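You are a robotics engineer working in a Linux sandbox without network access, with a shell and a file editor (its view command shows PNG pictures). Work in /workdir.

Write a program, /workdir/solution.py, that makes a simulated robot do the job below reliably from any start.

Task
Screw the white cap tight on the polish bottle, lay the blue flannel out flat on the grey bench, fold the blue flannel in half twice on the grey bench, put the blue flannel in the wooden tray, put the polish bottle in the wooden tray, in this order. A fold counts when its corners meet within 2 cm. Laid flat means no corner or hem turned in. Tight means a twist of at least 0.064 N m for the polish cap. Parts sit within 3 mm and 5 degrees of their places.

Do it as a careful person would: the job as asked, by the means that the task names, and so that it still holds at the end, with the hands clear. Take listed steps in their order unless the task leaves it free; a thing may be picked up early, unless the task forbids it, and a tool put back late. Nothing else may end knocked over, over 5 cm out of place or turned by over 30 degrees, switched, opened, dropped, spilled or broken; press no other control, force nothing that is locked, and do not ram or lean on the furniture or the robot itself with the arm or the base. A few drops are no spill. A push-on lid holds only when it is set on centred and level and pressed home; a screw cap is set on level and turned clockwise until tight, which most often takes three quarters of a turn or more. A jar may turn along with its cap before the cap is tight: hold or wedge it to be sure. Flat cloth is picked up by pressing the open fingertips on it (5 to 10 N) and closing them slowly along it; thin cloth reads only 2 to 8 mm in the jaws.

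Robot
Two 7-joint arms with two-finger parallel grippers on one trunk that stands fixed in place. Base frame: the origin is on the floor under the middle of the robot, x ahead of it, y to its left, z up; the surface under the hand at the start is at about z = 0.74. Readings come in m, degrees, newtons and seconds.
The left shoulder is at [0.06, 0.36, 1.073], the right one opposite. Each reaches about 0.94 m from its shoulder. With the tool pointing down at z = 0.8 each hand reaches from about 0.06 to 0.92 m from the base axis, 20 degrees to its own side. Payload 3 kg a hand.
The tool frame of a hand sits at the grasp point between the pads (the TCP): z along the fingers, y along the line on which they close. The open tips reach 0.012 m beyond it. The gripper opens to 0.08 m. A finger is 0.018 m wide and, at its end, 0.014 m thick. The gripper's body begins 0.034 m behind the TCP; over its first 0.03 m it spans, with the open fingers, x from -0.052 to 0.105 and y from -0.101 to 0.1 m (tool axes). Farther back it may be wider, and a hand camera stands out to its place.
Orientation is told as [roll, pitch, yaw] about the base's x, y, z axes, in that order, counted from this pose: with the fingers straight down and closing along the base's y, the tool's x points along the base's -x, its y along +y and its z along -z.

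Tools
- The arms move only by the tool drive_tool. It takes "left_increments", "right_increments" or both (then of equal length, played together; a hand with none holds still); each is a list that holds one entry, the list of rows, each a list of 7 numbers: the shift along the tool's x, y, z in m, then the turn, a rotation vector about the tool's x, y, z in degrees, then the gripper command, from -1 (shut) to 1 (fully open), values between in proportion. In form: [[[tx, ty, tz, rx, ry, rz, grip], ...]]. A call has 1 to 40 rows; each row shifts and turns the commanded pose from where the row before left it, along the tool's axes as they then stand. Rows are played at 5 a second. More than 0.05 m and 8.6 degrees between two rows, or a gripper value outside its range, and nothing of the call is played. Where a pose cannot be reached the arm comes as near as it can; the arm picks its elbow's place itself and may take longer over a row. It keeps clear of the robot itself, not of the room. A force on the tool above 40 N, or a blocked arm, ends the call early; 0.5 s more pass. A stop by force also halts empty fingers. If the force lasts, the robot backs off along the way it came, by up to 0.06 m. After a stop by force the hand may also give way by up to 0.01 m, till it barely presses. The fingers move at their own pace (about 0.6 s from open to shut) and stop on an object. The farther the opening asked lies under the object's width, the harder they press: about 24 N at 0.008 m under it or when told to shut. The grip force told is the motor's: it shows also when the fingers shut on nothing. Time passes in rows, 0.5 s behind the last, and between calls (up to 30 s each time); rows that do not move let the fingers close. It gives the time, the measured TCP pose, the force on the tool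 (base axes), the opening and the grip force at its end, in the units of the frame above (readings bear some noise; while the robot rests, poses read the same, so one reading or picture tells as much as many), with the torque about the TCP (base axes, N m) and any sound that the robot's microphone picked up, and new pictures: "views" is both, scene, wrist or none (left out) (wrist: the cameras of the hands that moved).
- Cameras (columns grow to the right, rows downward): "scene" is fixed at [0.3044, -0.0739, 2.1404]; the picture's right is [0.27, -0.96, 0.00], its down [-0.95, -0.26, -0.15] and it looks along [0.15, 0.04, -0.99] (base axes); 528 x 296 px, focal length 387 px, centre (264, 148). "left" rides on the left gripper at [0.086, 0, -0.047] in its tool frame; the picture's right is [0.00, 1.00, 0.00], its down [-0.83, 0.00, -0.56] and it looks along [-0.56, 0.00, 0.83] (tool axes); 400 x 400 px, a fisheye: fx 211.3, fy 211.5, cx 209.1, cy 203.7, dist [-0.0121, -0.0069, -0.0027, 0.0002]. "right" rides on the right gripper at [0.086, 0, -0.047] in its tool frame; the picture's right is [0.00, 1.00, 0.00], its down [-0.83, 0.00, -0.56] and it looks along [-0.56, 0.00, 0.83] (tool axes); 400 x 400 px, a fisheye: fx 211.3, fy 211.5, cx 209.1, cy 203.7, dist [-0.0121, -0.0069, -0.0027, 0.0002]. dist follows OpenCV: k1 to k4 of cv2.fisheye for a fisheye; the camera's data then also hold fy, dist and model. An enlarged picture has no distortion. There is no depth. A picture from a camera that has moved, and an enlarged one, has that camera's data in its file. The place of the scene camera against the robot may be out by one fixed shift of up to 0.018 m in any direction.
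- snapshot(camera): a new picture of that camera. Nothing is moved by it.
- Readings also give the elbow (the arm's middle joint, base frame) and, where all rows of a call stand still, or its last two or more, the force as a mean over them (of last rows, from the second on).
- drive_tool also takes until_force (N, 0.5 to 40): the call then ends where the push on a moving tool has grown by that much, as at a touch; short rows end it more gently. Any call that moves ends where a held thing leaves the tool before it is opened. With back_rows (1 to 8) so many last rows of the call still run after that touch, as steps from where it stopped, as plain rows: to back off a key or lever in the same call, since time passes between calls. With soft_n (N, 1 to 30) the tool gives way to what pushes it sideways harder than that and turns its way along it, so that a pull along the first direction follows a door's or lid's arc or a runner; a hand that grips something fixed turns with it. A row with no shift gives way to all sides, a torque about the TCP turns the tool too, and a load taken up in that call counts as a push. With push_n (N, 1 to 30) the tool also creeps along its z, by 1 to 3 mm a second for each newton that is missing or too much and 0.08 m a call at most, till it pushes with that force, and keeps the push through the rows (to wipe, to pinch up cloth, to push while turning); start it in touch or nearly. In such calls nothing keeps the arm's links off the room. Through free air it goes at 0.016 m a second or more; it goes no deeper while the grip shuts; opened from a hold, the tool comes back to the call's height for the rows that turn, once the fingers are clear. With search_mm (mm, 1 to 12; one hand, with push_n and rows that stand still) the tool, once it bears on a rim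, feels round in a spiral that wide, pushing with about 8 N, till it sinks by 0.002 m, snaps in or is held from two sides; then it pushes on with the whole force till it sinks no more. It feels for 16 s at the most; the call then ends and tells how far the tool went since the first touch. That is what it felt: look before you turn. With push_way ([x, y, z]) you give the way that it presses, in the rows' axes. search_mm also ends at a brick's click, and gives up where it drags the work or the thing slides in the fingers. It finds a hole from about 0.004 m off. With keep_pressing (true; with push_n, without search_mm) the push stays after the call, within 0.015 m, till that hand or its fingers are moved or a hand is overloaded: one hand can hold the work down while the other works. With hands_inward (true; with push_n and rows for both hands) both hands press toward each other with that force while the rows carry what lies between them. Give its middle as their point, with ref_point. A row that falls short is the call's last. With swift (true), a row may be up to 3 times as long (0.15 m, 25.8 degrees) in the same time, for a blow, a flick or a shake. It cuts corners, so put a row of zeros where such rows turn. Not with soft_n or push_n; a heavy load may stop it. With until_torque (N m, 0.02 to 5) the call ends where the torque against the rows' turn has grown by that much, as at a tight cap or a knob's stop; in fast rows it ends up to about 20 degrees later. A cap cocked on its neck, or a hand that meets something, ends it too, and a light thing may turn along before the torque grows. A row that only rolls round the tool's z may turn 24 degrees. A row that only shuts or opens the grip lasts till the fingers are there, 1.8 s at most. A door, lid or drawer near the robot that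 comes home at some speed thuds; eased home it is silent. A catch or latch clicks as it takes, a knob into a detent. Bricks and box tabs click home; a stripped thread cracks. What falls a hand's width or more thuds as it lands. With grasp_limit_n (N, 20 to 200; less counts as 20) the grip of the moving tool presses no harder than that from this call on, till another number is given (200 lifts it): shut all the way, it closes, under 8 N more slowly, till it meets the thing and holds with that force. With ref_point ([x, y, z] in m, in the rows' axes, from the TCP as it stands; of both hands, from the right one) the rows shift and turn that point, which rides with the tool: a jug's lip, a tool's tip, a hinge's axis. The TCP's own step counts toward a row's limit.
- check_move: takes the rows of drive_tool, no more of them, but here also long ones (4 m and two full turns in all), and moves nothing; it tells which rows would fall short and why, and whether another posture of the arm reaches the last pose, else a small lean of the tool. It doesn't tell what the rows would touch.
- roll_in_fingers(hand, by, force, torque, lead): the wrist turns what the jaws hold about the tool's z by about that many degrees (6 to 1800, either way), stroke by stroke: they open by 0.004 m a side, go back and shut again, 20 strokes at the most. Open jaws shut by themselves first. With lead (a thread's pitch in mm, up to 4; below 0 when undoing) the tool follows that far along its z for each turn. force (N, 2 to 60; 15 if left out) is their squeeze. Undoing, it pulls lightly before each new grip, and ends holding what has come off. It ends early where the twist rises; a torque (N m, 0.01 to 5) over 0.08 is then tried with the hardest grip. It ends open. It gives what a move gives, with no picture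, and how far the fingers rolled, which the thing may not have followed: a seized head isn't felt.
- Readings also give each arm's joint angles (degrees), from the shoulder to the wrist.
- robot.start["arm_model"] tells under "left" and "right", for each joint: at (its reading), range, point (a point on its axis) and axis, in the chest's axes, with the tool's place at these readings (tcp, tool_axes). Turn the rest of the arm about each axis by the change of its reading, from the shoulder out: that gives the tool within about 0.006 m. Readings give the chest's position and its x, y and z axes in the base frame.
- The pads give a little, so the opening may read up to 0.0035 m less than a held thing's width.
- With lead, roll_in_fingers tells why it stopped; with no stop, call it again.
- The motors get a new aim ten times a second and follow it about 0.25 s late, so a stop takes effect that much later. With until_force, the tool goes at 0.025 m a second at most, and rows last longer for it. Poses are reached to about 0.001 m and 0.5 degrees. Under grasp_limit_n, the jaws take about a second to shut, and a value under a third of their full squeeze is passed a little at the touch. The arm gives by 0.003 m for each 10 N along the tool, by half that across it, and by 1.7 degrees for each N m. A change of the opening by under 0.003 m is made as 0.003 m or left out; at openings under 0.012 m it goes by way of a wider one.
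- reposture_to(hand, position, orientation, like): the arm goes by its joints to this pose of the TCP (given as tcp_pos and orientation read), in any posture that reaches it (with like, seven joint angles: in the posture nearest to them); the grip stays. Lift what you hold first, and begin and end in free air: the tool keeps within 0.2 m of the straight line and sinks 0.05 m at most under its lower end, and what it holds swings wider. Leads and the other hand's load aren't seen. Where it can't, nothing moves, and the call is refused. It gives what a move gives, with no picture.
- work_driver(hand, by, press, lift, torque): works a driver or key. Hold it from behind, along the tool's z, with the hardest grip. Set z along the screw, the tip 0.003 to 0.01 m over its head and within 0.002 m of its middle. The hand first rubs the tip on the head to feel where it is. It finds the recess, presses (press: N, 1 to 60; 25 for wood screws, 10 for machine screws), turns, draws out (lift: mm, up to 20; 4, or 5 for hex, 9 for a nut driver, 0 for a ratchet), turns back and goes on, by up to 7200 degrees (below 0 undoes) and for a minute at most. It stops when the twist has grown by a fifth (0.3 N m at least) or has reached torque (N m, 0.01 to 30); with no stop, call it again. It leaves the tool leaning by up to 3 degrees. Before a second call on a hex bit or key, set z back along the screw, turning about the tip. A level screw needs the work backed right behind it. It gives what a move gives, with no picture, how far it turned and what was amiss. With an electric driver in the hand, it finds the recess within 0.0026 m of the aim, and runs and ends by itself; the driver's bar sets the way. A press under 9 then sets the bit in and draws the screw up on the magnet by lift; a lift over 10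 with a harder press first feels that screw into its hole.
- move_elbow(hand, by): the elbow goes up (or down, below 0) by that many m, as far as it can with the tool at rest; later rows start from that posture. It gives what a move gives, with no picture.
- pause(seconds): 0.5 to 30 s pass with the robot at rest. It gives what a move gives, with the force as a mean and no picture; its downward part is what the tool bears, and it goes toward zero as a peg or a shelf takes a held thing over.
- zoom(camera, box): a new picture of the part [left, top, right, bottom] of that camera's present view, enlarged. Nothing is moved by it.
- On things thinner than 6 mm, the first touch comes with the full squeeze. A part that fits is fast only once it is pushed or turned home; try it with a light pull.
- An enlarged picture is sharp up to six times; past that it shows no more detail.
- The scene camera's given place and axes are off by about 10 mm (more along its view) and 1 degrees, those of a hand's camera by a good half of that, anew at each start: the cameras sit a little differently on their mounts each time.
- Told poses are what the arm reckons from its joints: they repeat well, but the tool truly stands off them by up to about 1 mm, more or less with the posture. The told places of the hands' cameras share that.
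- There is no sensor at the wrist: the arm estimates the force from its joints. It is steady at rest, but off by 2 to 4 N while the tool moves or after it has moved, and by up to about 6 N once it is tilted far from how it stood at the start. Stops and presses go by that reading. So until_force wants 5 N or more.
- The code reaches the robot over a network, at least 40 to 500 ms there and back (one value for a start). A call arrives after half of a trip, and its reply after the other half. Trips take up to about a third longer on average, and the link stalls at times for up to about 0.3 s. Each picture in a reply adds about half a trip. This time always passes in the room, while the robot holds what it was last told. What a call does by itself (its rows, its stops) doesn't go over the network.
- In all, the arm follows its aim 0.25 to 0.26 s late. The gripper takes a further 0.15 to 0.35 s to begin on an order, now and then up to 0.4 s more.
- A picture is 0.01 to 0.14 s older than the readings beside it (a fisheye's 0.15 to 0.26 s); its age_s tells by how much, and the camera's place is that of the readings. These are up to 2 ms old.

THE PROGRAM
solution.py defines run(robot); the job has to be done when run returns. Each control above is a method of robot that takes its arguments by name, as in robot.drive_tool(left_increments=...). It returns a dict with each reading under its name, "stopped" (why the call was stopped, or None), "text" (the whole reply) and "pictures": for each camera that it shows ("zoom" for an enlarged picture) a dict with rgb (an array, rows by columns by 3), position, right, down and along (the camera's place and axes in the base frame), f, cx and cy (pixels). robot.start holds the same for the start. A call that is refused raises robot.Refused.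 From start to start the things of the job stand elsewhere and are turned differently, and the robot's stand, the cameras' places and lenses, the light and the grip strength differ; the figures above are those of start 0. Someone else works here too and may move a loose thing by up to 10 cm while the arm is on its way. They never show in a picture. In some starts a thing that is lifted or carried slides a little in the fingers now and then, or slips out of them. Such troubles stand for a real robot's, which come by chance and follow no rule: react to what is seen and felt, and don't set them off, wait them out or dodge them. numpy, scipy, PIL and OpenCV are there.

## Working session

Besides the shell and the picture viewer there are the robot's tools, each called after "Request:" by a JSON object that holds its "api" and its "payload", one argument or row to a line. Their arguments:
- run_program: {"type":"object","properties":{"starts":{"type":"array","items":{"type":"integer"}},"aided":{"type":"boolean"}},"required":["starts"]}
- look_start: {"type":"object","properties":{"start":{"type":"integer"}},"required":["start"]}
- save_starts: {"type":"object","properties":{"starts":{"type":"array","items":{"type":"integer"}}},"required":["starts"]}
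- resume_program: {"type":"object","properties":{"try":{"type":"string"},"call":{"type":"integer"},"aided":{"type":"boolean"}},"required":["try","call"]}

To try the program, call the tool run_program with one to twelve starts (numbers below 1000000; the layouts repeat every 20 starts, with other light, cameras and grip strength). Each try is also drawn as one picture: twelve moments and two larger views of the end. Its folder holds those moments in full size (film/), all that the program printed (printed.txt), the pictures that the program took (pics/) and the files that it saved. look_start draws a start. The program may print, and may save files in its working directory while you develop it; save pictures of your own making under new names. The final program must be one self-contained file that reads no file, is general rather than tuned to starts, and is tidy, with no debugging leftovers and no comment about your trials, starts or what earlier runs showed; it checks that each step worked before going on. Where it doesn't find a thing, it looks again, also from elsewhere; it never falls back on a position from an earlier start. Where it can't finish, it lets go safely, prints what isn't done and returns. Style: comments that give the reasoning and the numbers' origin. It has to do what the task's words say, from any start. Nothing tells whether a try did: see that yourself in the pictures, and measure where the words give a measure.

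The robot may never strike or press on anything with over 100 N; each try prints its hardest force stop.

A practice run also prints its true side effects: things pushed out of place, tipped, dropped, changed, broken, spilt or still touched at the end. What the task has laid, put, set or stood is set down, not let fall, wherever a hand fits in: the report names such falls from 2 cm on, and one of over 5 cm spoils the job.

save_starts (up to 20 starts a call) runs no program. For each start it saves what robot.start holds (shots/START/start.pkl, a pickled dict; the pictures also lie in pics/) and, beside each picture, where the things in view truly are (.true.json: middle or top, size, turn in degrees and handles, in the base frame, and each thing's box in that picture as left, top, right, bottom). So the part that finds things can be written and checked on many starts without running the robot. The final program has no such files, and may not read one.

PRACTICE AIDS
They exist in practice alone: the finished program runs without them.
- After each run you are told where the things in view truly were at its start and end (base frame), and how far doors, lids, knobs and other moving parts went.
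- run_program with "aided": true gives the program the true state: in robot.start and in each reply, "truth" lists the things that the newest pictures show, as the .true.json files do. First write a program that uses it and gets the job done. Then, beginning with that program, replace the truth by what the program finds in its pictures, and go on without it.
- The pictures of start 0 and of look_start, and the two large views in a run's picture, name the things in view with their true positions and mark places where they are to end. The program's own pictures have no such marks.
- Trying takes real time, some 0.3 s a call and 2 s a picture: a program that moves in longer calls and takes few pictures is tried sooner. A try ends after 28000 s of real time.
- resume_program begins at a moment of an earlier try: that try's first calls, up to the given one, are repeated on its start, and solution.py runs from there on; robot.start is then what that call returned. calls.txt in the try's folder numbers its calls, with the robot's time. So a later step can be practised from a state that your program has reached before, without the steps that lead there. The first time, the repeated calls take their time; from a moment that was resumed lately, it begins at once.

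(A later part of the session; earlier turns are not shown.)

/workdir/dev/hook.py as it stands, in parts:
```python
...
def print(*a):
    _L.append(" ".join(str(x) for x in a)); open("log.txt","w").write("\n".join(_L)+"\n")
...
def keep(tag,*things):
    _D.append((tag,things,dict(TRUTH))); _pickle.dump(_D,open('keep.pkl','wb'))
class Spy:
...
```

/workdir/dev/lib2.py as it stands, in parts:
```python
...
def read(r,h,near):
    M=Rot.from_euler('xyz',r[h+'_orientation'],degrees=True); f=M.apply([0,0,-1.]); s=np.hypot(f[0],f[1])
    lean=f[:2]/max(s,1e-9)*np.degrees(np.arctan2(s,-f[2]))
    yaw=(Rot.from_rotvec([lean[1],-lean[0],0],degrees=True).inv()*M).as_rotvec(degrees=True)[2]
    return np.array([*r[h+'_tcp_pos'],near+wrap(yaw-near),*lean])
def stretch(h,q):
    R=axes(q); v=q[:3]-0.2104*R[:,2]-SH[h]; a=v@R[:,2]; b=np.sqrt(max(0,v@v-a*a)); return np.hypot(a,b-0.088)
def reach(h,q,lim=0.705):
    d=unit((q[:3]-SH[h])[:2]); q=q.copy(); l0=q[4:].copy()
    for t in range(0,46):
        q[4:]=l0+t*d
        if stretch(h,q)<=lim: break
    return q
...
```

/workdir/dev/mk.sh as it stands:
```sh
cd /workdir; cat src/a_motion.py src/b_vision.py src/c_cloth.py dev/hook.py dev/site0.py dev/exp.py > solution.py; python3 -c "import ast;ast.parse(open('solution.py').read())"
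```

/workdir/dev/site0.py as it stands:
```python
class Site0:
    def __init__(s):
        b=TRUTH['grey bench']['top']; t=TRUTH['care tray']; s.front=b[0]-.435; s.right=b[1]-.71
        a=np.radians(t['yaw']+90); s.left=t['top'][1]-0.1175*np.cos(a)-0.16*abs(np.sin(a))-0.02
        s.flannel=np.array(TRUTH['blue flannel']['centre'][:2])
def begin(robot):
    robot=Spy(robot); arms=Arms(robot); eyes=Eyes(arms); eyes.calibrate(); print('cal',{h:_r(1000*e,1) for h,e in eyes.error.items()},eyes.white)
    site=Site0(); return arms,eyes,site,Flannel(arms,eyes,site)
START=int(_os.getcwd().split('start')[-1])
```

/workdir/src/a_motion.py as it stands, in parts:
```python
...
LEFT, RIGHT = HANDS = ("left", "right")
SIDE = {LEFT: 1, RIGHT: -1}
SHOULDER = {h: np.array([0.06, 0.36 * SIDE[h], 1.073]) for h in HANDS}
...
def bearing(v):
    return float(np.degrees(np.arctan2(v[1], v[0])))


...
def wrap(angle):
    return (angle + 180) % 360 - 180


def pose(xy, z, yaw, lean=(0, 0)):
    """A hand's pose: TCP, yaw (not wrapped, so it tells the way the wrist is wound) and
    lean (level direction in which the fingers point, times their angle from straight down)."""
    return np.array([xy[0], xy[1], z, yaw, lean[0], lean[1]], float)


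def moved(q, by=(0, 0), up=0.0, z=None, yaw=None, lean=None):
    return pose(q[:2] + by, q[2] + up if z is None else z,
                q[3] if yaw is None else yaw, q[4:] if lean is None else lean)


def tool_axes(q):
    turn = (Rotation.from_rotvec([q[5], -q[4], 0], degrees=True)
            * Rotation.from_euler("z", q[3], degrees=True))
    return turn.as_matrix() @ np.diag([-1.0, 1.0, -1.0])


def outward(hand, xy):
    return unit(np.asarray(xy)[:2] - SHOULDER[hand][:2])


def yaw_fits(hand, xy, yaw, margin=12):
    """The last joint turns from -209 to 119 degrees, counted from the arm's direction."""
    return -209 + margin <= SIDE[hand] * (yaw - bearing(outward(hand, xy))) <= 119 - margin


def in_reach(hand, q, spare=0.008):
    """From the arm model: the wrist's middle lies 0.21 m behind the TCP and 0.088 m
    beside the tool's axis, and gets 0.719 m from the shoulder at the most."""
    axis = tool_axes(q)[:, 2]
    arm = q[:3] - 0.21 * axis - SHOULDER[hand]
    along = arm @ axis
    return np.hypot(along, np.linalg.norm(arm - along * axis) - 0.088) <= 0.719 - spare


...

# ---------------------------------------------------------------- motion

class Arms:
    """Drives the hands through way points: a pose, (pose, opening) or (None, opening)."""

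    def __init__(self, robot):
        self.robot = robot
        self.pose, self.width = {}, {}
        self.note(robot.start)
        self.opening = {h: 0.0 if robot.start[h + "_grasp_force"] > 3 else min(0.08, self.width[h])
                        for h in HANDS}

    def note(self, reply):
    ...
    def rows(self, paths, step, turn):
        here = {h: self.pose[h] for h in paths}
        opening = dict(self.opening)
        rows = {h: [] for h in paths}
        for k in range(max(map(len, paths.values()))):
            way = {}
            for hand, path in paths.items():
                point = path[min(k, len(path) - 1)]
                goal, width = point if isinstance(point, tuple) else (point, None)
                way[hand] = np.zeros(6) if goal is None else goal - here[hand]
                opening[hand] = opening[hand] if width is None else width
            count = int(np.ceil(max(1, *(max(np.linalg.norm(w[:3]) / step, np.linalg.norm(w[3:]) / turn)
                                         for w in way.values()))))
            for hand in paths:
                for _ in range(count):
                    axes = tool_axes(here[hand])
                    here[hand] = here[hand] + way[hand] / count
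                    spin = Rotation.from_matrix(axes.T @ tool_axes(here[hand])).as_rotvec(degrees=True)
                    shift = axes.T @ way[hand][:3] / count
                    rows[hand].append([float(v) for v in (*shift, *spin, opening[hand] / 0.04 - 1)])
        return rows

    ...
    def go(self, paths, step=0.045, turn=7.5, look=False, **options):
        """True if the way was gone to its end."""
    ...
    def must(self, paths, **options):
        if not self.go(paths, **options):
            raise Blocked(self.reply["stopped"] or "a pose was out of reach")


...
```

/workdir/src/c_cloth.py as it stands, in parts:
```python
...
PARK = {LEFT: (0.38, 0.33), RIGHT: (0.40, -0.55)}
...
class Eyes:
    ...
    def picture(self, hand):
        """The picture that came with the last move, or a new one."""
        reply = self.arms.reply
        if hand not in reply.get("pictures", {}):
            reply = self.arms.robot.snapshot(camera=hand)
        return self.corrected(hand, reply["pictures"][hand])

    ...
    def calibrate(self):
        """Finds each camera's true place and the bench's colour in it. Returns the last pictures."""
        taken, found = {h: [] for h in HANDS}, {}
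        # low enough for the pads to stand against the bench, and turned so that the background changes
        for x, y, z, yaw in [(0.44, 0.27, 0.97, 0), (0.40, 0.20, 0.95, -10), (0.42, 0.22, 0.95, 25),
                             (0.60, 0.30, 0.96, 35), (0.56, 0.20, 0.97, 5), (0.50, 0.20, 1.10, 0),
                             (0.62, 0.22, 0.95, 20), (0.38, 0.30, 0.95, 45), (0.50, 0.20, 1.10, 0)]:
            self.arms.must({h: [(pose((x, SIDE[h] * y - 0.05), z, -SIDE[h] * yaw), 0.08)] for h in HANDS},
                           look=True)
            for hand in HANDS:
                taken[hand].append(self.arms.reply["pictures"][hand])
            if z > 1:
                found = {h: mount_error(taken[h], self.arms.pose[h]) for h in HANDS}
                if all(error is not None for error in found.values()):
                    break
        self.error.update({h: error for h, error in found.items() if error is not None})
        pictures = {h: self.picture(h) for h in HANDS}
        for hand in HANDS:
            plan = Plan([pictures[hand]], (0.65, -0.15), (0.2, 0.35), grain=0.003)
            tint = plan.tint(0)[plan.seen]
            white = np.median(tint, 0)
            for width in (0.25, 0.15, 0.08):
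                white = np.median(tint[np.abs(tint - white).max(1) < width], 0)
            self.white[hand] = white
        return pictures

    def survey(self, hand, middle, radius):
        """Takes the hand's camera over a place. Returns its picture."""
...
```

```bash
cd /workdir; cp dev/exp.py dev/exp029.py; python3 - <<'E'
import re
p='src/a_motion.py'; s=open(p).read()
old=s[s.index('def in_reach('):s.index('# ---------------------------------------------------------------- motion')]
new='''def stretch(hand, q):
    """From the shoulder to the wrist's middle, which by the arm model lies 0.21 m behind
    the TCP and 0.088 m beside the tool's axis."""
    axis = tool_axes(q)[:, 2]
    arm = q[:3] - 0.21 * axis - SHOULDER[hand]
    along = arm @ axis
    return np.hypot(along, np.linalg.norm(arm - along * axis) - 0.088)


def in_reach(hand, q, spare=0.008):
    """The elbow's range lets the wrist be 0.213 to 0.719 m from the shoulder."""
    return 0.213 + 2 * spare <= stretch(hand, q) <= 0.719 - spare


def reaching(hand, q, most=45, way=None):
    """The pose, leaned just so far that the arm reaches it; None if `most` degrees won't do."""
    if way is None:
        way = outward(hand, q) * (1 if stretch(hand, q) > 0.4 else -1)
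    for angle in range(most + 1):
        leaned = moved(q, lean=q[4:] + angle * way)
        if in_reach(hand, leaned):
            return leaned
    return None


def fitting_yaw(hand, xy, yaw, near):
    """The yaw, give or take whole turns, that the wrist can take and that is nearest to `near`."""
    fits = [y for y in wrap(yaw) + np.array([-360, 0, 360]) if yaw_fits(hand, xy, y)]
    return min(fits, key=lambda y: abs(y - near), default=None)


'''
s=s.replace(old,new)
s=s.replace('''                way[hand] = np.zeros(6) if goal is None else goal - here[hand]
''','''                leaned = None if goal is None else reaching(hand, goal)
                way[hand] = np.zeros(6) if goal is None else (goal if leaned is None else leaned) - here[hand]
''')
s=s.replace('''"""Drives the hands through way points: a pose, (pose, opening) or (None, opening)."""''','''"""Drives the hands through way points: a pose, (pose, opening) or (None, opening).
    A pose that is too far or too near for the arm is leaned into its reach."""''')
open(p,'w').write(s)
p='src/c_cloth.py'; s=open(p).read()
s=s.replace("(0.56, 0.20, 0.97, 5), (0.50, 0.20, 1.10, 0),","(0.56, 0.20, 0.97, 5), (0.44, 0.20, 1.10, 0),").replace("(0.38, 0.30, 0.95, 45), (0.50, 0.20, 1.10, 0)]","(0.38, 0.30, 0.95, 45), (0.44, 0.20, 1.10, 0)]")
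open(p,'w').write(s)
E
cat > dev/exp.py <<'E'
def rel():
    c=TRUTH['polish cap']; b=TRUTH['polish bottle']
    print('S cap',c['centre'],c['foot_top_z'],'bot',b['centre'],b['yaw'],b['tilt'],'rel',(c['yaw']-b['yaw'])%360)
def run(robot):
    robot=Spy(robot); arms=Arms(robot); eyes=Eyes(arms); pics=eyes.calibrate(); keep('over',pics,eyes.white)
    t=np.array(TRUTH['care tray']['top'][:2]); b=np.array(TRUTH['polish bottle']['centre'][:2])
    robot.snapshot(camera='scene')
    try:
        H=RIGHT if t[1]<-0.05 else LEFT; O=LEFT if H==RIGHT else RIGHT
        arms.must({O:[pose(PARK[O],1.0,0)]}); keep('tray',eyes.survey(H,t,0.2),eyes.white[H])
        c=np.array(TRUTH['polish cap']['centre'][:2]) if 'polish cap' in TRUTH else None
        if c is None: return
        H=max(HANDS,key=lambda h:min(min(d-0.30,0.78-d) for d in (np.linalg.norm(p-SHOULDER[h][:2]) for p in (b,c)))); O=LEFT if H==RIGHT else RIGHT
        arms.must({O:[pose(PARK[O],1.0,0)]})
        yaw=fitting_yaw(H,c,bearing(b-c),0); yaw=yaw if yaw is not None else bearing(b-c)+25*np.sign(-bearing(b-c))
        print('# hand',H,'dist',np.linalg.norm(b-c),yaw)
        arms.must({H:[(pose(c,0.95,yaw),0.06),pose(c,0.84,yaw)]},look=True); keep('cap',eyes.picture(H),eyes.white[H],arms.pose[H])
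        if not arms.go({H:[pose(c,0.80,yaw)]},until_force=5,look=True): return
        keep('cap',eyes.picture(H),eyes.white[H],arms.pose[H])
        arms.must({H:[(None,0.046)]})
        if not arms.go({H:[pose(c,0.755,yaw)]},step=0.005,until_force=6): return
        arms.must({H:[(None,0.0)]}); arms.must({H:[moved(arms.pose[H],z=0.89)]},step=0.03)
        az=bearing(outward(H,b)); y0=az+(105 if H==LEFT else 195)
        arms.must({H:[moved(arms.pose[H],yaw=y0)]},turn=20)
        arms.must({H:[pose(b,0.89,y0)]},look=True); keep('neck',eyes.picture(H),eyes.white[H],arms.pose[H])
        b=np.array(TRUTH['polish bottle']['centre'][:2])
        arms.must({H:[pose(b,0.875,y0),pose(b,0.862,y0)]},step=0.01)
        arms.go({H:[None]*3},push_n=10,search_mm=3); robot.snapshot(camera='scene'); rel()
        for k,(push,by) in enumerate([(12,290),(12,290),(12,290),(30,60),(30,60)]):
            if k:
                arms.must({H:[(None,0.04)]}); arms.must({H:[moved(arms.pose[H],up=0.003)]}); p=arms.pose[H]
                arms.must({H:[moved(p,yaw=y0)]},turn=20); arms.must({H:[pose(p[:2],0.8475,y0)]}); arms.must({H:[(None,0.0)]})
            p=arms.pose[H]
            arms.go({H:[None]*(2 if push<20 else 5)+[moved(p,yaw=y0-by)]},turn=20 if push<20 else 10,push_n=push,look=True); rel()
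            print('# torque',arms.reply[H+'_ft_torque'])
        arms.must({H:[(None,0.04)]}); p=arms.pose[H]; arms.must({H:[pose(p[:2],0.875,p[3]),(None,0.0)]}); arms.go({H:[moved(arms.pose[H],z=0.85)]},step=0.002,until_force=5)
        arms.must({H:[(moved(arms.pose[H],z=0.89),0.07)]},look=True); keep('capped',eyes.picture(H),eyes.white[H],arms.pose[H]); rel()
        arms.must({H:[pose((0.44,SIDE[H]*0.2-0.05),1.10,0)],O:[pose((0.44,SIDE[O]*0.2-0.05),1.10,0)]},look=True); keep('over2',{h:eyes.picture(h) for h in HANDS},eyes.white)
    except Failed as e: print('FAILED',e)
E
sh dev/mk.sh
```

```text
(no output)
```

Request:
{"api": "run_program", "payload": {
  "starts": [0,2,3,4,6,8,11,12,15,16,17,19],
  "aided": true
}}

```text
start 0: the program ran to its end; ended at 109 s after 43 calls; force stops 0; side effects: care polish is still touched; picture: runs/030_start0/film.png
truly, at the start (base frame, m): polish bottle middle [0.394, -0.174, 0.792], turned -141.0 degrees; polish cap middle [0.394, -0.019, 0.748], turned 93.0 degrees; blue flannel middle [0.525, -0.335, 0.76], its own corners [[0.427, -0.298, 0.741], [0.526, -0.342, 0.741], [0.657, -0.385, 0.745], [0.472, -0.205, 0.742]], 30% lying open; grey bench top [0.745, 0.118, 0.74], turned -90.0 degrees; care tray top [0.637, -0.014, 0.745], turned -102.0 degrees; wooden tray middle [0.637, -0.014, 0.752], turned -102.0 degrees; black power plug middle [0.513, 0.188, 0.745], turned -170.0 degrees; white power plug middle [0.463, 0.181, 0.745], turned -168.0 degrees; white power lead middle [0.463, 0.29, 0.742]; orange patch plug middle [0.413, 0.222, 0.746], turned -160.0 degrees; black power lead middle [0.513, 0.34, 0.742]; orange patch lead middle [0.413, 0.325, 0.743]
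truly, at the end (base frame, m): polish bottle middle [0.396, -0.168, 0.792], turned -96.0 degrees; polish cap middle [0.396, -0.168, 0.84], turned 95.0 degrees; blue flannel middle [0.525, -0.335, 0.76], its own corners [[0.427, -0.298, 0.741], [0.526, -0.342, 0.741], [0.657, -0.385, 0.745], [0.472, -0.205, 0.742]], 30% lying open; grey bench top [0.745, 0.118, 0.74], turned -90.0 degrees; care tray top [0.637, -0.014, 0.745], turned -102.0 degrees; wooden tray middle [0.637, -0.014, 0.752], turned -102.0 degrees; black power plug middle [0.513, 0.188, 0.745], turned -170.0 degrees; orange patch plug middle [0.413, 0.222, 0.746], turned -160.0 degrees; tailpiece middle [0.675, -0.765, 0.747], turned -94.0 degrees

start 2: the program ran to its end; ended at 134 s after 51 calls; force stops 0; side effects: none; picture: runs/030_start2/film.png
truly, at the start (base frame, m): polish bottle middle [0.516, -0.016, 0.792], turned 176.0 degrees; polish cap middle [0.501, 0.063, 0.748], turned 168.0 degrees; blue flannel middle [0.626, -0.328, 0.762], its own corners [[0.529, -0.381, 0.741], [0.64, -0.357, 0.741], [0.775, -0.292, 0.741], [0.554, -0.227, 0.741]], 30% lying open; grey bench top [0.795, 0.168, 0.74], turned -90.0 degrees; care tray top [0.748, 0.082, 0.745], turned -91.0 degrees; white power plug middle [0.513, 0.231, 0.745], turned -168.0 degrees; black power plug middle [0.563, 0.238, 0.745], turned -170.0 degrees; orange patch plug middle [0.463, 0.272, 0.746], turned -160.0 degrees; white power lead middle [0.513, 0.34, 0.742]; orange patch lead middle [0.463, 0.375, 0.743]; blue patch plug middle [0.413, 0.355, 0.746], turned -162.0 degrees; black power lead middle [0.563, 0.39, 0.742]; white power plug middle [0.513, 0.449, 0.745], turned -167.0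 degrees; orange patch plug middle [0.463, 0.478, 0.746], turned -160.0 degrees; wooden tray middle [0.748, 0.082, 0.752], turned -91.0 degrees; black power plug middle [0.513, 0.528, 0.745], turned -170.0 degrees
truly, at the end (base frame, m): polish bottle middle [0.526, -0.016, 0.792], turned -24.0 degrees; polish cap middle [0.555, 0.047, 0.748], turned 166.0 degrees; blue flannel middle [0.626, -0.328, 0.762], its own corners [[0.529, -0.381, 0.741], [0.64, -0.357, 0.741], [0.775, -0.292, 0.741], [0.554, -0.227, 0.741]], 30% lying open; grey bench top [0.795, 0.168, 0.74], turned -90.0 degrees; care tray top [0.748, 0.082, 0.745], turned -91.0 degrees; white power plug middle [0.513, 0.231, 0.745], turned -168.0 degrees; orange patch plug middle [0.463, 0.272, 0.746], turned -160.0 degrees; black power plug middle [0.563, 0.238, 0.745], turned -170.0 degrees; white power lead middle [0.513, 0.34, 0.742]; blue patch plug middle [0.413, 0.355, 0.746], turned -162.0 degrees; orange patch lead middle [0.463, 0.375, 0.743]; black power lead middle [0.563, 0.39, 0.742]

start 3: the program ran to its end; ended at 118 s after 51 calls; force stops 0; side effects: none; picture: runs/030_start3/film.png
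truly, at the start (base frame, m): polish bottle middle [0.44, 0.303, 0.792], turned -131.0 degrees; polish cap middle [0.459, -0.03, 0.748], turned -88.0 degrees; blue flannel middle [0.628, -0.258, 0.763], its own corners [[0.536, -0.249, 0.741], [0.633, -0.282, 0.741], [0.773, -0.258, 0.741], [0.571, -0.129, 0.742]], 29% lying open; grey bench top [0.845, 0.218, 0.74], turned -90.0 degrees; care tray top [0.712, 0.104, 0.745], turned -87.0 degrees; orange patch plug middle [0.513, 0.322, 0.746], turned -160.0 degrees; white power plug middle [0.563, 0.281, 0.745], turned -168.0 degrees; black power plug middle [0.613, 0.288, 0.745], turned -170.0 degrees; white power lead middle [0.563, 0.39, 0.742]; blue patch plug middle [0.463, 0.405, 0.746], turned -162.0 degrees; orange patch lead middle [0.513, 0.425, 0.743]; black power lead middle [0.613, 0.44, 0.742]; white power plug middle [0.563, 0.499, 0.745], turned -167.0 degrees; orange patch plug middle [0.513, 0.528, 0.746], turned -160.0 degrees; black power plug middle [0.563, 0.578, 0.745], turned -170.0 degrees; wooden tray middle [0.712, 0.104, 0.752], turned -87.0 degrees
truly, at the end (base frame, m): polish bottle middle [0.449, 0.307, 0.792], turned 151.0 degrees; polish cap middle [0.449, 0.307, 0.84], turned 43.0 degrees; blue flannel middle [0.628, -0.258, 0.763], its own corners [[0.536, -0.249, 0.741], [0.633, -0.282, 0.741], [0.773, -0.258, 0.741], [0.571, -0.129, 0.742]], 29% lying open; grey bench top [0.845, 0.218, 0.74], turned -90.0 degrees; care tray top [0.712, 0.104, 0.745], turned -87.0 degrees; white power plug middle [0.563, 0.281, 0.745], turned -168.0 degrees; orange patch plug middle [0.513, 0.322, 0.746], turned -160.0 degrees; black power plug middle [0.613, 0.288, 0.745], turned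 -170.0 degrees; blue patch plug middle [0.463, 0.405, 0.746], turned -162.0 degrees; white power lead middle [0.563, 0.39, 0.742]; wooden tray middle [0.712, 0.104, 0.752], turned -87.0 degrees

start 4: the program ran to its end; ended at 121 s after 51 calls; force stops 1, the hardest at 40 N; side effects: none; picture: runs/030_start4/film.png
truly, at the start (base frame, m): polish bottle middle [0.369, -0.094, 0.792], turned 57.0 degrees; polish cap middle [0.367, -0.018, 0.748], turned -88.0 degrees; blue flannel middle [0.528, -0.339, 0.76], its own corners [[0.443, -0.304, 0.741], [0.52, -0.339, 0.741], [0.641, -0.416, 0.741], [0.529, -0.196, 0.742]], 27% lying open; grey bench top [0.745, 0.118, 0.74], turned -90.0 degrees; care tray top [0.617, -0.018, 0.745], turned -87.0 degrees; white power plug middle [0.463, 0.181, 0.745], turned -168.0 degrees; black power plug middle [0.513, 0.188, 0.745], turned -170.0 degrees; wooden tray middle [0.617, -0.018, 0.752], turned -87.0 degrees; orange patch plug middle [0.413, 0.222, 0.746], turned -160.0 degrees; white power lead middle [0.463, 0.29, 0.742]; orange patch lead middle [0.413, 0.325, 0.743]; blue patch plug middle [0.363, 0.305, 0.746], turned -162.0 degrees; black power lead middle [0.513, 0.34, 0.742]; white power plug middle [0.463, 0.399, 0.745], turned -167.0 degrees
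truly, at the end (base frame, m): polish bottle middle [0.366, -0.098, 0.792], turned 40.0 degrees; polish cap middle [0.366, -0.098, 0.84], turned -147.0 degrees; blue flannel middle [0.528, -0.339, 0.76], its own corners [[0.443, -0.304, 0.741], [0.52, -0.339, 0.741], [0.641, -0.416, 0.741], [0.529, -0.196, 0.742]], 27% lying open; grey bench top [0.745, 0.118, 0.74], turned -90.0 degrees; care tray top [0.617, -0.018, 0.745], turned -87.0 degrees; white power plug middle [0.463, 0.181, 0.745], turned -168.0 degrees; orange patch plug middle [0.413, 0.222, 0.746], turned -160.0 degrees; black power plug middle [0.513, 0.188, 0.745], turned -170.0 degrees; white power lead middle [0.463, 0.29, 0.742]; blue patch plug middle [0.363, 0.305, 0.746], turned -162.0 degrees; orange patch lead middle [0.413, 0.325, 0.743]; black power lead middle [0.513, 0.34, 0.742]; wooden tray middle [0.617, -0.018, 0.752], turned -87.0 degrees; white power plug middle [0.463, 0.399, 0.745], turned -167.0 degrees; orange patch plug middle [0.413, 0.428, 0.746], turned -160.0 degrees

start 6: the program ran to its end; ended at 123 s after 51 calls; force stops 1, the hardest at 40 N; side effects: none; picture: runs/030_start6/film.png
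truly, at the start (base frame, m): polish bottle middle [0.388, -0.249, 0.792], turned -69.0 degrees; polish cap middle [0.295, 0.136, 0.748], turned -64.0 degrees; blue flannel middle [0.446, -0.411, 0.761], its own corners [[0.353, -0.383, 0.741], [0.434, -0.452, 0.741], [0.58, -0.476, 0.741], [0.445, -0.323, 0.742]], 27% lying open; grey bench top [0.695, 0.068, 0.74], turned -90.0 degrees; care tray top [0.507, -0.062, 0.745], turned -84.0 degrees; wooden tray middle [0.507, -0.062, 0.752], turned -84.0 degrees; black power plug middle [0.463, 0.138, 0.745], turned -170.0 degrees; white power plug middle [0.413, 0.131, 0.745], turned -168.0 degrees; orange patch plug middle [0.363, 0.172, 0.746], turned -160.0 degrees
truly, at the end (base frame, m): polish bottle middle [0.413, -0.243, 0.792], turned 105.0 degrees; polish cap middle [0.284, 0.194, 0.748], turned -61.0 degrees; blue flannel middle [0.446, -0.411, 0.761], its own corners [[0.353, -0.383, 0.741], [0.434, -0.452, 0.741], [0.58, -0.476, 0.741], [0.445, -0.323, 0.742]], 27% lying open; grey bench top [0.695, 0.068, 0.74], turned -90.0 degrees; care tray top [0.507, -0.062, 0.745], turned -84.0 degrees; black power plug middle [0.463, 0.138, 0.745], turned -170.0 degrees; white power plug middle [0.413, 0.131, 0.745], turned -168.0 degrees; orange patch plug middle [0.363, 0.172, 0.746], turned -160.0 degrees; white power lead middle [0.413, 0.24, 0.742]; black power lead middle [0.463, 0.29, 0.742]; orange patch lead middle [0.363, 0.275, 0.743]; blue patch plug middle [0.313, 0.255, 0.746], turned -162.0 degrees; wooden tray middle [0.507, -0.062, 0.752], turned -84.0 degrees; white power plug middle [0.413, 0.349, 0.745], turned -167.0 degrees; orange patch plug middle [0.363, 0.378, 0.746], turned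 -160.0 degrees; black power plug middle [0.413, 0.428, 0.745], turned -170.0 degrees

start 8: the program ran to its end; ended at 42 s after 18 calls; force stops 0; side effects: care cap is still touched; care flannel is still touched; picture: runs/030_start8/film.png
truly, at the start (base frame, m): polish bottle middle [0.403, 0.234, 0.792], turned 45.0 degrees; polish cap middle [0.438, 0.05, 0.748], turned -119.0 degrees; blue flannel middle [0.472, -0.076, 0.764], its own corners [[0.365, -0.058, 0.741], [0.463, -0.117, 0.745], [0.582, -0.109, 0.741], [0.419, 0.05, 0.759]], 26% lying open; grey bench top [0.695, 0.368, 0.74], turned -90.0 degrees; care tray top [0.619, 0.265, 0.745], turned -88.0 degrees; black power plug middle [0.463, 0.438, 0.745], turned -170.0 degrees; white power plug middle [0.413, 0.431, 0.745], turned -168.0 degrees; orange patch plug middle [0.363, 0.472, 0.746], turned -160.0 degrees; white power lead middle [0.413, 0.54, 0.742]; black power lead middle [0.463, 0.59, 0.742]; orange patch lead middle [0.363, 0.575, 0.743]; blue patch plug middle [0.313, 0.555, 0.746], turned -162.0 degrees; wooden tray middle [0.619, 0.265, 0.752], turned -88.0 degrees; white power plug middle [0.413, 0.649, 0.745], turned -167.0 degrees
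truly, at the end (base frame, m): polish bottle middle [0.403, 0.234, 0.792], turned 45.0 degrees; polish cap middle [0.414, 0.192, 0.885], turned 0.0 degrees; blue flannel middle [0.431, 0.052, 0.775], its own corners [[0.365, -0.024, 0.741], [0.438, -0.145, 0.741], [0.547, 0.119, 0.741], [0.413, 0.226, 0.903]], 34% lying open; grey bench top [0.695, 0.368, 0.74], turned -90.0 degrees; care tray top [0.619, 0.265, 0.745], turned -88.0 degrees; wooden tray middle [0.619, 0.265, 0.752], turned -88.0 degrees; white power plug middle [0.413, 0.431, 0.745], turned -168.0 degrees; black power plug middle [0.463, 0.438, 0.745], turned -170.0 degrees; orange patch plug middle [0.363, 0.472, 0.746], turned -160.0 degrees; white power lead middle [0.413, 0.54, 0.742]; blue patch plug middle [0.313, 0.555, 0.746], turned -162.0 degrees; orange patch lead middle [0.363, 0.575, 0.743]; black power lead middle [0.463, 0.59, 0.742]; white power plug middle [0.413, 0.649, 0.745], turned -167.0 degrees; orange patch plug middle [0.363, 0.678, 0.746], turned -160.0 degrees

start 11: the program ran to its end; ended at 113 s after 51 calls; force stops 0; side effects: none; picture: runs/030_start11/film.png
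truly, at the start (base frame, m): polish bottle middle [0.545, -0.062, 0.792], turned 104.0 degrees; polish cap middle [0.501, 0.181, 0.748], turned 133.0 degrees; blue flannel middle [0.633, -0.283, 0.763], its own corners [[0.533, -0.324, 0.741], [0.627, -0.351, 0.742], [0.698, -0.316, 0.786], [0.608, -0.183, 0.741]], 24% lying open; grey bench top [0.845, 0.218, 0.74], turned -90.0 degrees; care tray top [0.766, 0.106, 0.745], turned -79.0 degrees; black power plug middle [0.613, 0.288, 0.745], turned -170.0 degrees; white power plug middle [0.563, 0.281, 0.745], turned -168.0 degrees; orange patch plug middle [0.513, 0.322, 0.746], turned -160.0 degrees; wooden tray middle [0.766, 0.106, 0.752], turned -79.0 degrees; white power lead middle [0.563, 0.39, 0.742]; orange patch lead middle [0.513, 0.425, 0.743]; black power lead middle [0.613, 0.44, 0.742]; blue patch plug middle [0.463, 0.405, 0.746], turned -162.0 degrees; white power plug middle [0.563, 0.499, 0.745], turned -167.0 degrees
truly, at the end (base frame, m): polish bottle middle [0.553, -0.061, 0.792], turned -64.0 degrees; polish cap middle [0.437, 0.119, 0.748], turned 145.0 degrees; blue flannel middle [0.633, -0.283, 0.763], its own corners [[0.533, -0.324, 0.741], [0.627, -0.351, 0.742], [0.698, -0.316, 0.786], [0.608, -0.183, 0.741]], 24% lying open; grey bench top [0.845, 0.218, 0.74], turned -90.0 degrees; care tray top [0.766, 0.106, 0.745], turned -79.0 degrees; white power plug middle [0.563, 0.281, 0.745], turned -168.0 degrees; orange patch plug middle [0.513, 0.322, 0.746], turned -160.0 degrees; black power plug middle [0.613, 0.288, 0.745], turned -170.0 degrees; blue patch plug middle [0.463, 0.405, 0.746], turned -162.0 degrees; white power lead middle [0.563, 0.39, 0.742]

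start 12: the program ran to its end; ended at 125 s after 54 calls; force stops 0; side effects: none; picture: runs/030_start12/film.png
truly, at the start (base frame, m): polish bottle middle [0.501, 0.05, 0.792], turned -123.0 degrees; polish cap middle [0.529, -0.101, 0.748], turned -112.0 degrees; blue flannel middle [0.675, -0.376, 0.76], its own corners [[0.578, -0.386, 0.741], [0.66, -0.435, 0.752], [0.844, -0.366, 0.741], [0.605, -0.249, 0.741]], 31% lying open; grey bench top [0.845, 0.118, 0.74], turned -90.0 degrees; care tray top [0.751, 0.013, 0.745], turned -85.0 degrees; white power plug middle [0.563, 0.181, 0.745], turned -168.0 degrees; orange patch plug middle [0.513, 0.222, 0.746], turned -160.0 degrees; black power plug middle [0.613, 0.188, 0.745], turned -170.0 degrees; white power lead middle [0.563, 0.29, 0.742]; blue patch plug middle [0.463, 0.305, 0.746], turned -162.0 degrees; orange patch lead middle [0.513, 0.325, 0.743]; black power lead middle [0.613, 0.34, 0.742]; white power plug middle [0.563, 0.399, 0.745], turned -167.0 degrees; orange patch plug middle [0.513, 0.428, 0.746], turned -160.0 degrees; wooden tray middle [0.751, 0.013, 0.752], turned -85.0 degrees; black power plug middle [0.563, 0.478, 0.745], turned -170.0 degrees
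truly, at the end (base frame, m): polish bottle middle [0.541, 0.087, 0.792], turned 139.0 degrees; polish cap middle [0.541, 0.087, 0.84], turned 107.0 degrees; blue flannel middle [0.675, -0.376, 0.76], its own corners [[0.578, -0.386, 0.741], [0.66, -0.435, 0.752], [0.844, -0.366, 0.741], [0.605, -0.249, 0.741]], 31% lying open; grey bench top [0.845, 0.118, 0.74], turned -90.0 degrees; care tray top [0.751, 0.013, 0.745], turned -85.0 degrees; orange patch plug middle [0.513, 0.222, 0.746], turned -160.0 degrees; white power plug middle [0.563, 0.181, 0.745], turned -168.0 degrees; blue patch plug middle [0.463, 0.305, 0.746], turned -162.0 degrees; black power plug middle [0.613, 0.188, 0.745], turned -170.0 degrees; white power lead middle [0.563, 0.29, 0.742]; orange patch lead middle [0.513, 0.325, 0.743]; black power lead middle [0.613, 0.34, 0.742]

start 15: the program ran to its end; ended at 26 s after 11 calls; force stops 0; side effects: none; picture: runs/030_start15/film.png
truly, at the start (base frame, m): polish bottle middle [0.301, -0.013, 0.792], turned 111.0 degrees; polish cap middle [0.374, 0.246, 0.748], turned 87.0 degrees; blue flannel middle [0.481, -0.213, 0.761], its own corners [[0.384, -0.225, 0.741], [0.477, -0.272, 0.741], [0.612, -0.256, 0.744], [0.468, -0.115, 0.741]], 29% lying open; grey bench top [0.695, 0.268, 0.74], turned -90.0 degrees; care tray top [0.609, 0.136, 0.745], turned -97.0 degrees; white power plug middle [0.413, 0.331, 0.745], turned -168.0 degrees; black power plug middle [0.463, 0.338, 0.745], turned -170.0 degrees; orange patch plug middle [0.363, 0.372, 0.746], turned -160.0 degrees; white power lead middle [0.413, 0.44, 0.742]; wooden tray middle [0.609, 0.136, 0.752], turned -97.0 degrees; orange patch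 lead middle [0.363, 0.475, 0.743]; black power lead middle [0.463, 0.49, 0.742]; blue patch plug middle [0.313, 0.455, 0.746], turned -162.0 degrees; white power plug middle [0.413, 0.549, 0.745], turned -167.0 degrees; orange patch plug middle [0.363, 0.578, 0.746], turned -160.0 degrees
truly, at the end (base frame, m): polish bottle middle [0.301, -0.013, 0.792], turned 111.0 degrees; polish cap middle [0.374, 0.246, 0.748], turned 87.0 degrees; blue flannel middle [0.481, -0.213, 0.761], its own corners [[0.384, -0.225, 0.741], [0.477, -0.272, 0.741], [0.612, -0.256, 0.744], [0.468, -0.115, 0.741]], 29% lying open; grey bench top [0.695, 0.268, 0.74], turned -90.0 degrees; care tray top [0.609, 0.136, 0.745], turned -97.0 degrees; white power plug middle [0.413, 0.331, 0.745], turned -168.0 degrees; orange patch plug middle [0.363, 0.372, 0.746], turned -160.0 degrees; black power plug middle [0.463, 0.338, 0.745], turned -170.0 degrees; white power lead middle [0.413, 0.44, 0.742]; blue patch plug middle [0.313, 0.455, 0.746], turned -162.0 degrees; orange patch lead middle [0.363, 0.475, 0.743]; black power lead middle [0.463, 0.49, 0.742]; wooden tray middle [0.609, 0.136, 0.752], turned -97.0 degrees; white power plug middle [0.413, 0.549, 0.745], turned -167.0 degrees; orange patch plug middle [0.363, 0.578, 0.746], turned -160.0 degrees; black power plug middle [0.413, 0.628, 0.745], turned -170.0 degrees

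start 16: the program ran to its end; ended at 116 s after 51 calls; force stops 0; side effects: none; picture: runs/030_start16/film.png
truly, at the start (base frame, m): polish bottle middle [0.49, 0.028, 0.792], turned -33.0 degrees; polish cap middle [0.463, -0.165, 0.748], turned 167.0 degrees; blue flannel middle [0.707, -0.456, 0.761], its own corners [[0.611, -0.439, 0.741], [0.69, -0.506, 0.741], [0.854, -0.495, 0.741], [0.699, -0.363, 0.741]], 30% lying open; grey bench top [0.845, 0.018, 0.74], turned -90.0 degrees; care tray top [0.701, -0.092, 0.745], turned -92.0 degrees; white power lead middle [0.563, 0.19, 0.742]; black power plug middle [0.613, 0.088, 0.745], turned -170.0 degrees; white power plug middle [0.563, 0.081, 0.745], turned -168.0 degrees; orange patch plug middle [0.513, 0.122, 0.746], turned -160.0 degrees; black power lead middle [0.613, 0.24, 0.742]; orange patch lead middle [0.513, 0.225, 0.743]; blue patch plug middle [0.463, 0.205, 0.746], turned -162.0 degrees; white power plug middle [0.563, 0.299, 0.745], turned -167.0 degrees; orange patch plug middle [0.513, 0.328, 0.746], turned -160.0 degrees; black power plug middle [0.563, 0.378, 0.745], turned -170.0 degrees; pedalboard middle [0.756, 0.385, 0.78], turned -90.0 degrees
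truly, at the end (base frame, m): polish bottle middle [0.517, 0.049, 0.792], turned -104.0 degrees; polish cap middle [0.517, 0.049, 0.84], turned 46.0 degrees; blue flannel middle [0.707, -0.456, 0.761], its own corners [[0.611, -0.439, 0.741], [0.69, -0.506, 0.741], [0.854, -0.495, 0.741], [0.699, -0.363, 0.741]], 30% lying open; grey bench top [0.845, 0.018, 0.74], turned -90.0 degrees; care tray top [0.701, -0.092, 0.745], turned -92.0 degrees; blue patch plug middle [0.463, 0.205, 0.746], turned -162.0 degrees; orange patch plug middle [0.513, 0.122, 0.746], turned -160.0 degrees; orange patch lead middle [0.513, 0.225, 0.743]; white power lead middle [0.563, 0.19, 0.742]; white power plug middle [0.563, 0.081, 0.745], turned -168.0 degrees; orange patch plug middle [0.513, 0.328, 0.746], turned -160.0 degrees; black power plug middle [0.613, 0.088, 0.745], turned -170.0 degrees; white power plug middle [0.563, 0.299, 0.745], turned -167.0 degrees; black power lead middle [0.613, 0.24, 0.742]; blue patch lead middle [0.463, 0.385, 0.743]; black power plug middle [0.563, 0.378, 0.745], turned -170.0 degrees

start 17: the program ran to its end; ended at 110 s after 51 calls; force stops 0; side effects: none; picture: runs/030_start17/film.png
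truly, at the start (base frame, m): polish bottle middle [0.34, 0.04, 0.792], turned -111.0 degrees; polish cap middle [0.374, -0.279, 0.748], turned -169.0 degrees; blue flannel middle [0.497, -0.387, 0.76], its own corners [[0.417, -0.353, 0.741], [0.493, -0.399, 0.741], [0.645, -0.44, 0.741], [0.486, -0.247, 0.744]], 30% lying open; grey bench top [0.695, 0.068, 0.74], turned -90.0 degrees; care tray top [0.634, -0.026, 0.745], turned -91.0 degrees; white power plug middle [0.413, 0.131, 0.745], turned -168.0 degrees; black power plug middle [0.463, 0.138, 0.745], turned -170.0 degrees; orange patch plug middle [0.363, 0.172, 0.746], turned -160.0 degrees; white power lead middle [0.413, 0.24, 0.742]; blue patch plug middle [0.313, 0.255, 0.746], turned -162.0 degrees; orange patch lead middle [0.363, 0.275, 0.743]; wooden tray middle [0.634, -0.026, 0.752], turned -91.0 degrees; black power lead middle [0.463, 0.29, 0.742]
truly, at the end (base frame, m): polish bottle middle [0.358, 0.033, 0.792], turned -169.0 degrees; polish cap middle [0.358, 0.033, 0.84], turned -62.0 degrees; blue flannel middle [0.497, -0.387, 0.76], its own corners [[0.417, -0.353, 0.741], [0.493, -0.399, 0.741], [0.645, -0.44, 0.741], [0.486, -0.247, 0.744]], 30% lying open; grey bench top [0.695, 0.068, 0.74], turned -90.0 degrees; care tray top [0.634, -0.026, 0.745], turned -91.0 degrees; black power plug middle [0.463, 0.138, 0.745], turned -170.0 degrees; white power plug middle [0.413, 0.131, 0.745], turned -168.0 degrees; orange patch plug middle [0.363, 0.172, 0.746], turned -160.0 degrees; white power lead middle [0.413, 0.24, 0.742]; black power lead middle [0.463, 0.29, 0.742]; orange patch lead middle [0.363, 0.275, 0.743]; blue patch plug middle [0.313, 0.255, 0.746], turned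 -162.0 degrees; white power plug middle [0.413, 0.349, 0.745], turned -167.0 degrees; orange patch plug middle [0.363, 0.378, 0.746], turned -160.0 degrees; wooden tray middle [0.634, -0.026, 0.752], turned -91.0 degrees

start 19: the program ran to its end; ended at 34 s after 17 calls; force stops 0; side effects: none; picture: runs/030_start19/film.png
truly, at the start (base frame, m): polish bottle middle [0.439, -0.214, 0.792], turned 175.0 degrees; polish cap middle [0.428, 0.15, 0.748], turned 65.0 degrees; blue flannel middle [0.679, -0.339, 0.762], its own corners [[0.573, -0.322, 0.741], [0.671, -0.38, 0.741], [0.821, -0.379, 0.741], [0.64, -0.197, 0.741]], 27% lying open; grey bench top [0.795, 0.118, 0.74], turned -90.0 degrees; care tray top [0.619, -0.018, 0.745], turned -91.0 degrees; black power plug middle [0.563, 0.188, 0.745], turned -170.0 degrees; white power plug middle [0.513, 0.181, 0.745], turned -168.0 degrees; wooden tray middle [0.619, -0.018, 0.752], turned -91.0 degrees; orange patch plug middle [0.463, 0.222, 0.746], turned -160.0 degrees; white power lead middle [0.513, 0.29, 0.742]; black power lead middle [0.563, 0.34, 0.742]
truly, at the end (base frame, m): polish bottle middle [0.439, -0.214, 0.792], turned 175.0 degrees; polish cap middle [0.4, 0.137, 0.748], turned 62.0 degrees; blue flannel middle [0.679, -0.339, 0.762], its own corners [[0.573, -0.322, 0.741], [0.671, -0.38, 0.741], [0.821, -0.379, 0.741], [0.64, -0.197, 0.741]], 27% lying open; grey bench top [0.795, 0.118, 0.74], turned -90.0 degrees; care tray top [0.619, -0.018, 0.745], turned -91.0 degrees; orange patch plug middle [0.463, 0.222, 0.746], turned -160.0 degrees; white power plug middle [0.513, 0.181, 0.745], turned -168.0 degrees; black power plug middle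 [0.563, 0.188, 0.745], turned -170.0 degrees; blue patch plug middle [0.413, 0.305, 0.746], turned -162.0 degrees; white power lead middle [0.513, 0.29, 0.742]; orange patch lead middle [0.463, 0.325, 0.743]; black power lead middle [0.563, 0.34, 0.742]; orange patch plug middle [0.463, 0.428, 0.746], turned -160.0 degrees; wooden tray middle [0.619, -0.018, 0.752], turned -91.0 degrees; white power plug middle [0.513, 0.399, 0.745], turned -167.0 degrees; blue patch lead middle [0.413, 0.485, 0.743]
```

```bash
cd /workdir; for s in 3 12 17; do echo "== $s"; grep -E "^S|^#|FAILED|stopped|search|felt" runs/030_start$s/log.txt | cut -c1-250; done; echo; for s in 0 4; do echo "== $s"; tail -n +17 runs/030_start$s/log.txt | grep -E -B1 "^S|FAILED|stopped" | cut -c1-200|tail -14; done; for s in 15 19 8; do tail -2 runs/030_start$s/log.txt | cut -c1-250; done
```

```text
== 3
# hand left dist 0.3335416016031583 68.26558791639546
S cap [0.442, 0.303, 0.844] [0.836, 0.853] bot [0.441, 0.303, 0.792] -132.0 1 rel 70.0
S cap [0.442, 0.303, 0.842] [0.833, 0.85] bot [0.442, 0.303, 0.792] -138.0 0 rel 146.0
# torque [-0.07, 0.04, 0.0]
S cap [0.442, 0.303, 0.84] [0.831, 0.848] bot [0.442, 0.303, 0.792] 176.0 0 rel 263.0
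# torque [-0.16, 0.23, 0.05]
S cap [0.442, 0.304, 0.84] [0.831, 0.848] bot [0.442, 0.304, 0.792] -110.0 0 rel 259.0
# torque [-0.21, 0.16, -0.02]
S cap [0.443, 0.303, 0.84] [0.831, 0.848] bot [0.443, 0.303, 0.792] -162.0 0 rel 252.0
# torque [-0.1, 0.28, 0.18]
S cap [0.448, 0.307, 0.84] [0.831, 0.848] bot [0.448, 0.307, 0.792] 151.0 0 rel 252.0
# torque [0.14, 0.32, 0.03]
49 run:712 t114+1.4(2) l[0.44, 0.305, 0.861][0, 1, 36] w0.0 F[2, -1, 0] stopped in row 4 (left hand): the force on the tool changed by as much as was asked; the commanded pose now li 
S cap [0.449, 0.307, 0.84] [0.831, 0.848] bot [0.449, 0.307, 0.792] 151.0 0 rel 252.0
== 12
# hand right dist 0.1535740863557391 100.50506386991736
S cap [0.505, 0.049, 0.844] [0.835, 0.853] bot [0.505, 0.049, 0.792] -101.0 0 rel 125.0
S cap [0.506, 0.05, 0.842] [0.833, 0.85] bot [0.506, 0.05, 0.792] -102.0 0 rel 197.0
# torque [-0.23, 0.02, -0.08]
S cap [0.506, 0.05, 0.84] [0.831, 0.848] bot [0.506, 0.05, 0.792] -171.0 0 rel 338.0
# torque [-0.27, 0.01, -0.03]
S cap [0.506, 0.051, 0.84] [0.831, 0.848] bot [0.506, 0.051, 0.792] -100.0 0 rel 336.0
# torque [-0.22, -0.01, 0.09]
S cap [0.513, 0.051, 0.84] [0.831, 0.848] bot [0.513, 0.051, 0.792] -149.0 0 rel 328.0
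# torque [-0.35, -0.1, 0.03]
S cap [0.54, 0.087, 0.84] [0.831, 0.848] bot [0.54, 0.087, 0.792] 139.0 0 rel 328.0
# torque [0.7, -0.55, 0.12]
S cap [0.541, 0.087, 0.84] [0.831, 0.848] bot [0.541, 0.087, 0.792] 139.0 0 rel 328.0
== 17
# hand left dist 0.3208067954392488 71.08379237873685
S cap [0.342, 0.037, 0.844] [0.835, 0.853] bot [0.342, 0.037, 0.792] -87.0 1 rel 265.0
S cap [0.342, 0.036, 0.842] [0.833, 0.85] bot [0.342, 0.036, 0.792] -90.0 0 rel 339.0
# torque [0.19, -0.08, 0.13]
S cap [0.341, 0.037, 0.84] [0.831, 0.848] bot [0.341, 0.037, 0.792] -146.0 0 rel 106.0
# torque [0.14, -0.05, 0.16]
S cap [0.343, 0.036, 0.84] [0.831, 0.848] bot [0.343, 0.036, 0.792] -71.0 0 rel 107.0
# torque [0.08, -0.19, 0.04]
S cap [0.344, 0.034, 0.84] [0.831, 0.848] bot [0.344, 0.033, 0.792] -125.0 0 rel 107.0
# torque [0.19, -0.09, 0.23]
S cap [0.357, 0.033, 0.84] [0.831, 0.848] bot [0.358, 0.033, 0.792] -169.0 0 rel 107.0
# torque [0.42, -0.3, 0.07]
49 run:712 t106+1.2(2) l[0.341, 0.037, 0.861][0, 1, -4] w0.0 F[0, 0, -1] stopped in row 3 (left hand): the force on the tool changed by as much as was asked; the commanded pose now li 
S cap [0.358, 0.033, 0.84] [0.831, 0.848] bot [0.358, 0.033, 0.792] -169.0 0 rel 107.0

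== 0
S cap [0.395, -0.172, 0.842] [0.833, 0.85] bot [0.394, -0.172, 0.792] -127.0 0 rel 74.0
--
28 run:710 t77+4.8(13) l[0.394, -0.171, 0.845][0, 0, 117] w23.9 F[0, -1, 13]  
S cap [0.395, -0.172, 0.84] [0.831, 0.848] bot [0.395, -0.172, 0.792] -177.0 0 rel 193.0
--
34 run:710 t91+4.8(12) l[0.394, -0.171, 0.845][0, 0, 117] w23.8 F[1, 0, 13]  
S cap [0.394, -0.171, 0.84] [0.831, 0.848] bot [0.394, -0.171, 0.792] -92.0 0 rel 191.0
--
40 run:710 t103+3.2(8) l[0.396, -0.174, 0.842][-1, -1, -12] w24.1 F[2, -1, 27]  
S cap [0.396, -0.174, 0.84] [0.831, 0.848] bot [0.396, -0.174, 0.792] -153.0 0 rel 191.0
--
42 run:707 t107+1.8(2) l[0.393, -0.17, 0.831][0, 0, -13] w40.5 F[2, -1, 7]  
43 run:708 t109+2.2(4) l[0.394, -0.17, 0.831][0, 0, 47] w40.0 F[2, -1, 3] stopped in row 3 (left hand): the held thing left the tool; the commanded pose is now the measured one 
FAILED stopped in row 3 (left hand): the held thing left the tool; the commanded pose is now the measured one
== 4
34 run:710 t88+4.9(10) l[0.368, -0.097, 0.846][0, 1, 119] w24.1 F[2, -1, 13]  
S cap [0.368, -0.097, 0.84] [0.831, 0.848] bot [0.369, -0.097, 0.792] 90.0 0 rel 172.0
--
40 run:710 t100+3.2(8) l[0.37, -0.099, 0.845][0, -1, -11] w24.1 F[1, 1, 31]  
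S cap [0.367, -0.098, 0.84] [0.831, 0.848] bot [0.367, -0.098, 0.792] 32.0 0 rel 172.0
--
45 run:708 t108+1.5(2) l[0.368, -0.095, 0.847][0, 0, 49] w23.8 F[1, -1, -1]  
46 run:710 t110+2.0(5) l[0.368, -0.098, 0.845][0, 0, 48] w23.8 F[0, -1, 0] stopped in row 7 (left hand): the force on the tool passed its limit at 40 N (the readings are from after the  
S cap [0.366, -0.099, 0.84] [0.831, 0.848] bot [0.366, -0.099, 0.792] 40.0 0 rel 173.0
--
48 run:712 t113+2.0(2) l[0.369, -0.098, 0.875][0, 0, 48] w0.0 F[0, 0, -1]  
49 run:712 t116+2.7(4) l[0.368, -0.097, 0.861][0, 0, 48] w0.0 F[0, 0, 2] stopped in row 9 (left hand): the force on the tool changed by as much as was asked; the commanded pose now li 
50 run:713 t117+1.2(3) l[0.368, -0.097, 0.89][0, 0, 48] w69.8 F[0, 0, -1]  
S cap [0.366, -0.098, 0.84] [0.831, 0.848] bot [0.366, -0.098, 0.792] 40.0 0 rel 173.0
11 run:693 t26+7.1(11) r[0.376, 0.177, 0.953][0, 0, -128] w60.0 F[0, 0, 1]  right hand out of reach, approached as far as the arm can: row 32 (row 32: the arm would meet the other arm; short by 0.022 m and 7.0 degrees)
FAILED a pose was out of reach
17 run:700 t34+1.9(3) r[0.427, 0.15, 0.889][0, 0, 69] w0.0 F[1, -1, 2] stopped in row 7 (right hand): the held thing left the tool; the commanded pose is now the measured one heard: thud
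FAILED stopped in row 7 (right hand): the held thing left the tool; the commanded pose is now the measured one
18 run:701 t42+1.7(10) r[0.413, 0.186, 0.89][0, 0, -105] w23.6 F[0, 1, 2]  right hand out of reach, approached as far as the arm can: row 4 (row 4: the arm would meet the other arm; short by 0.013 m and 0.0 degrees)
FAILED a pose was out of reach
```

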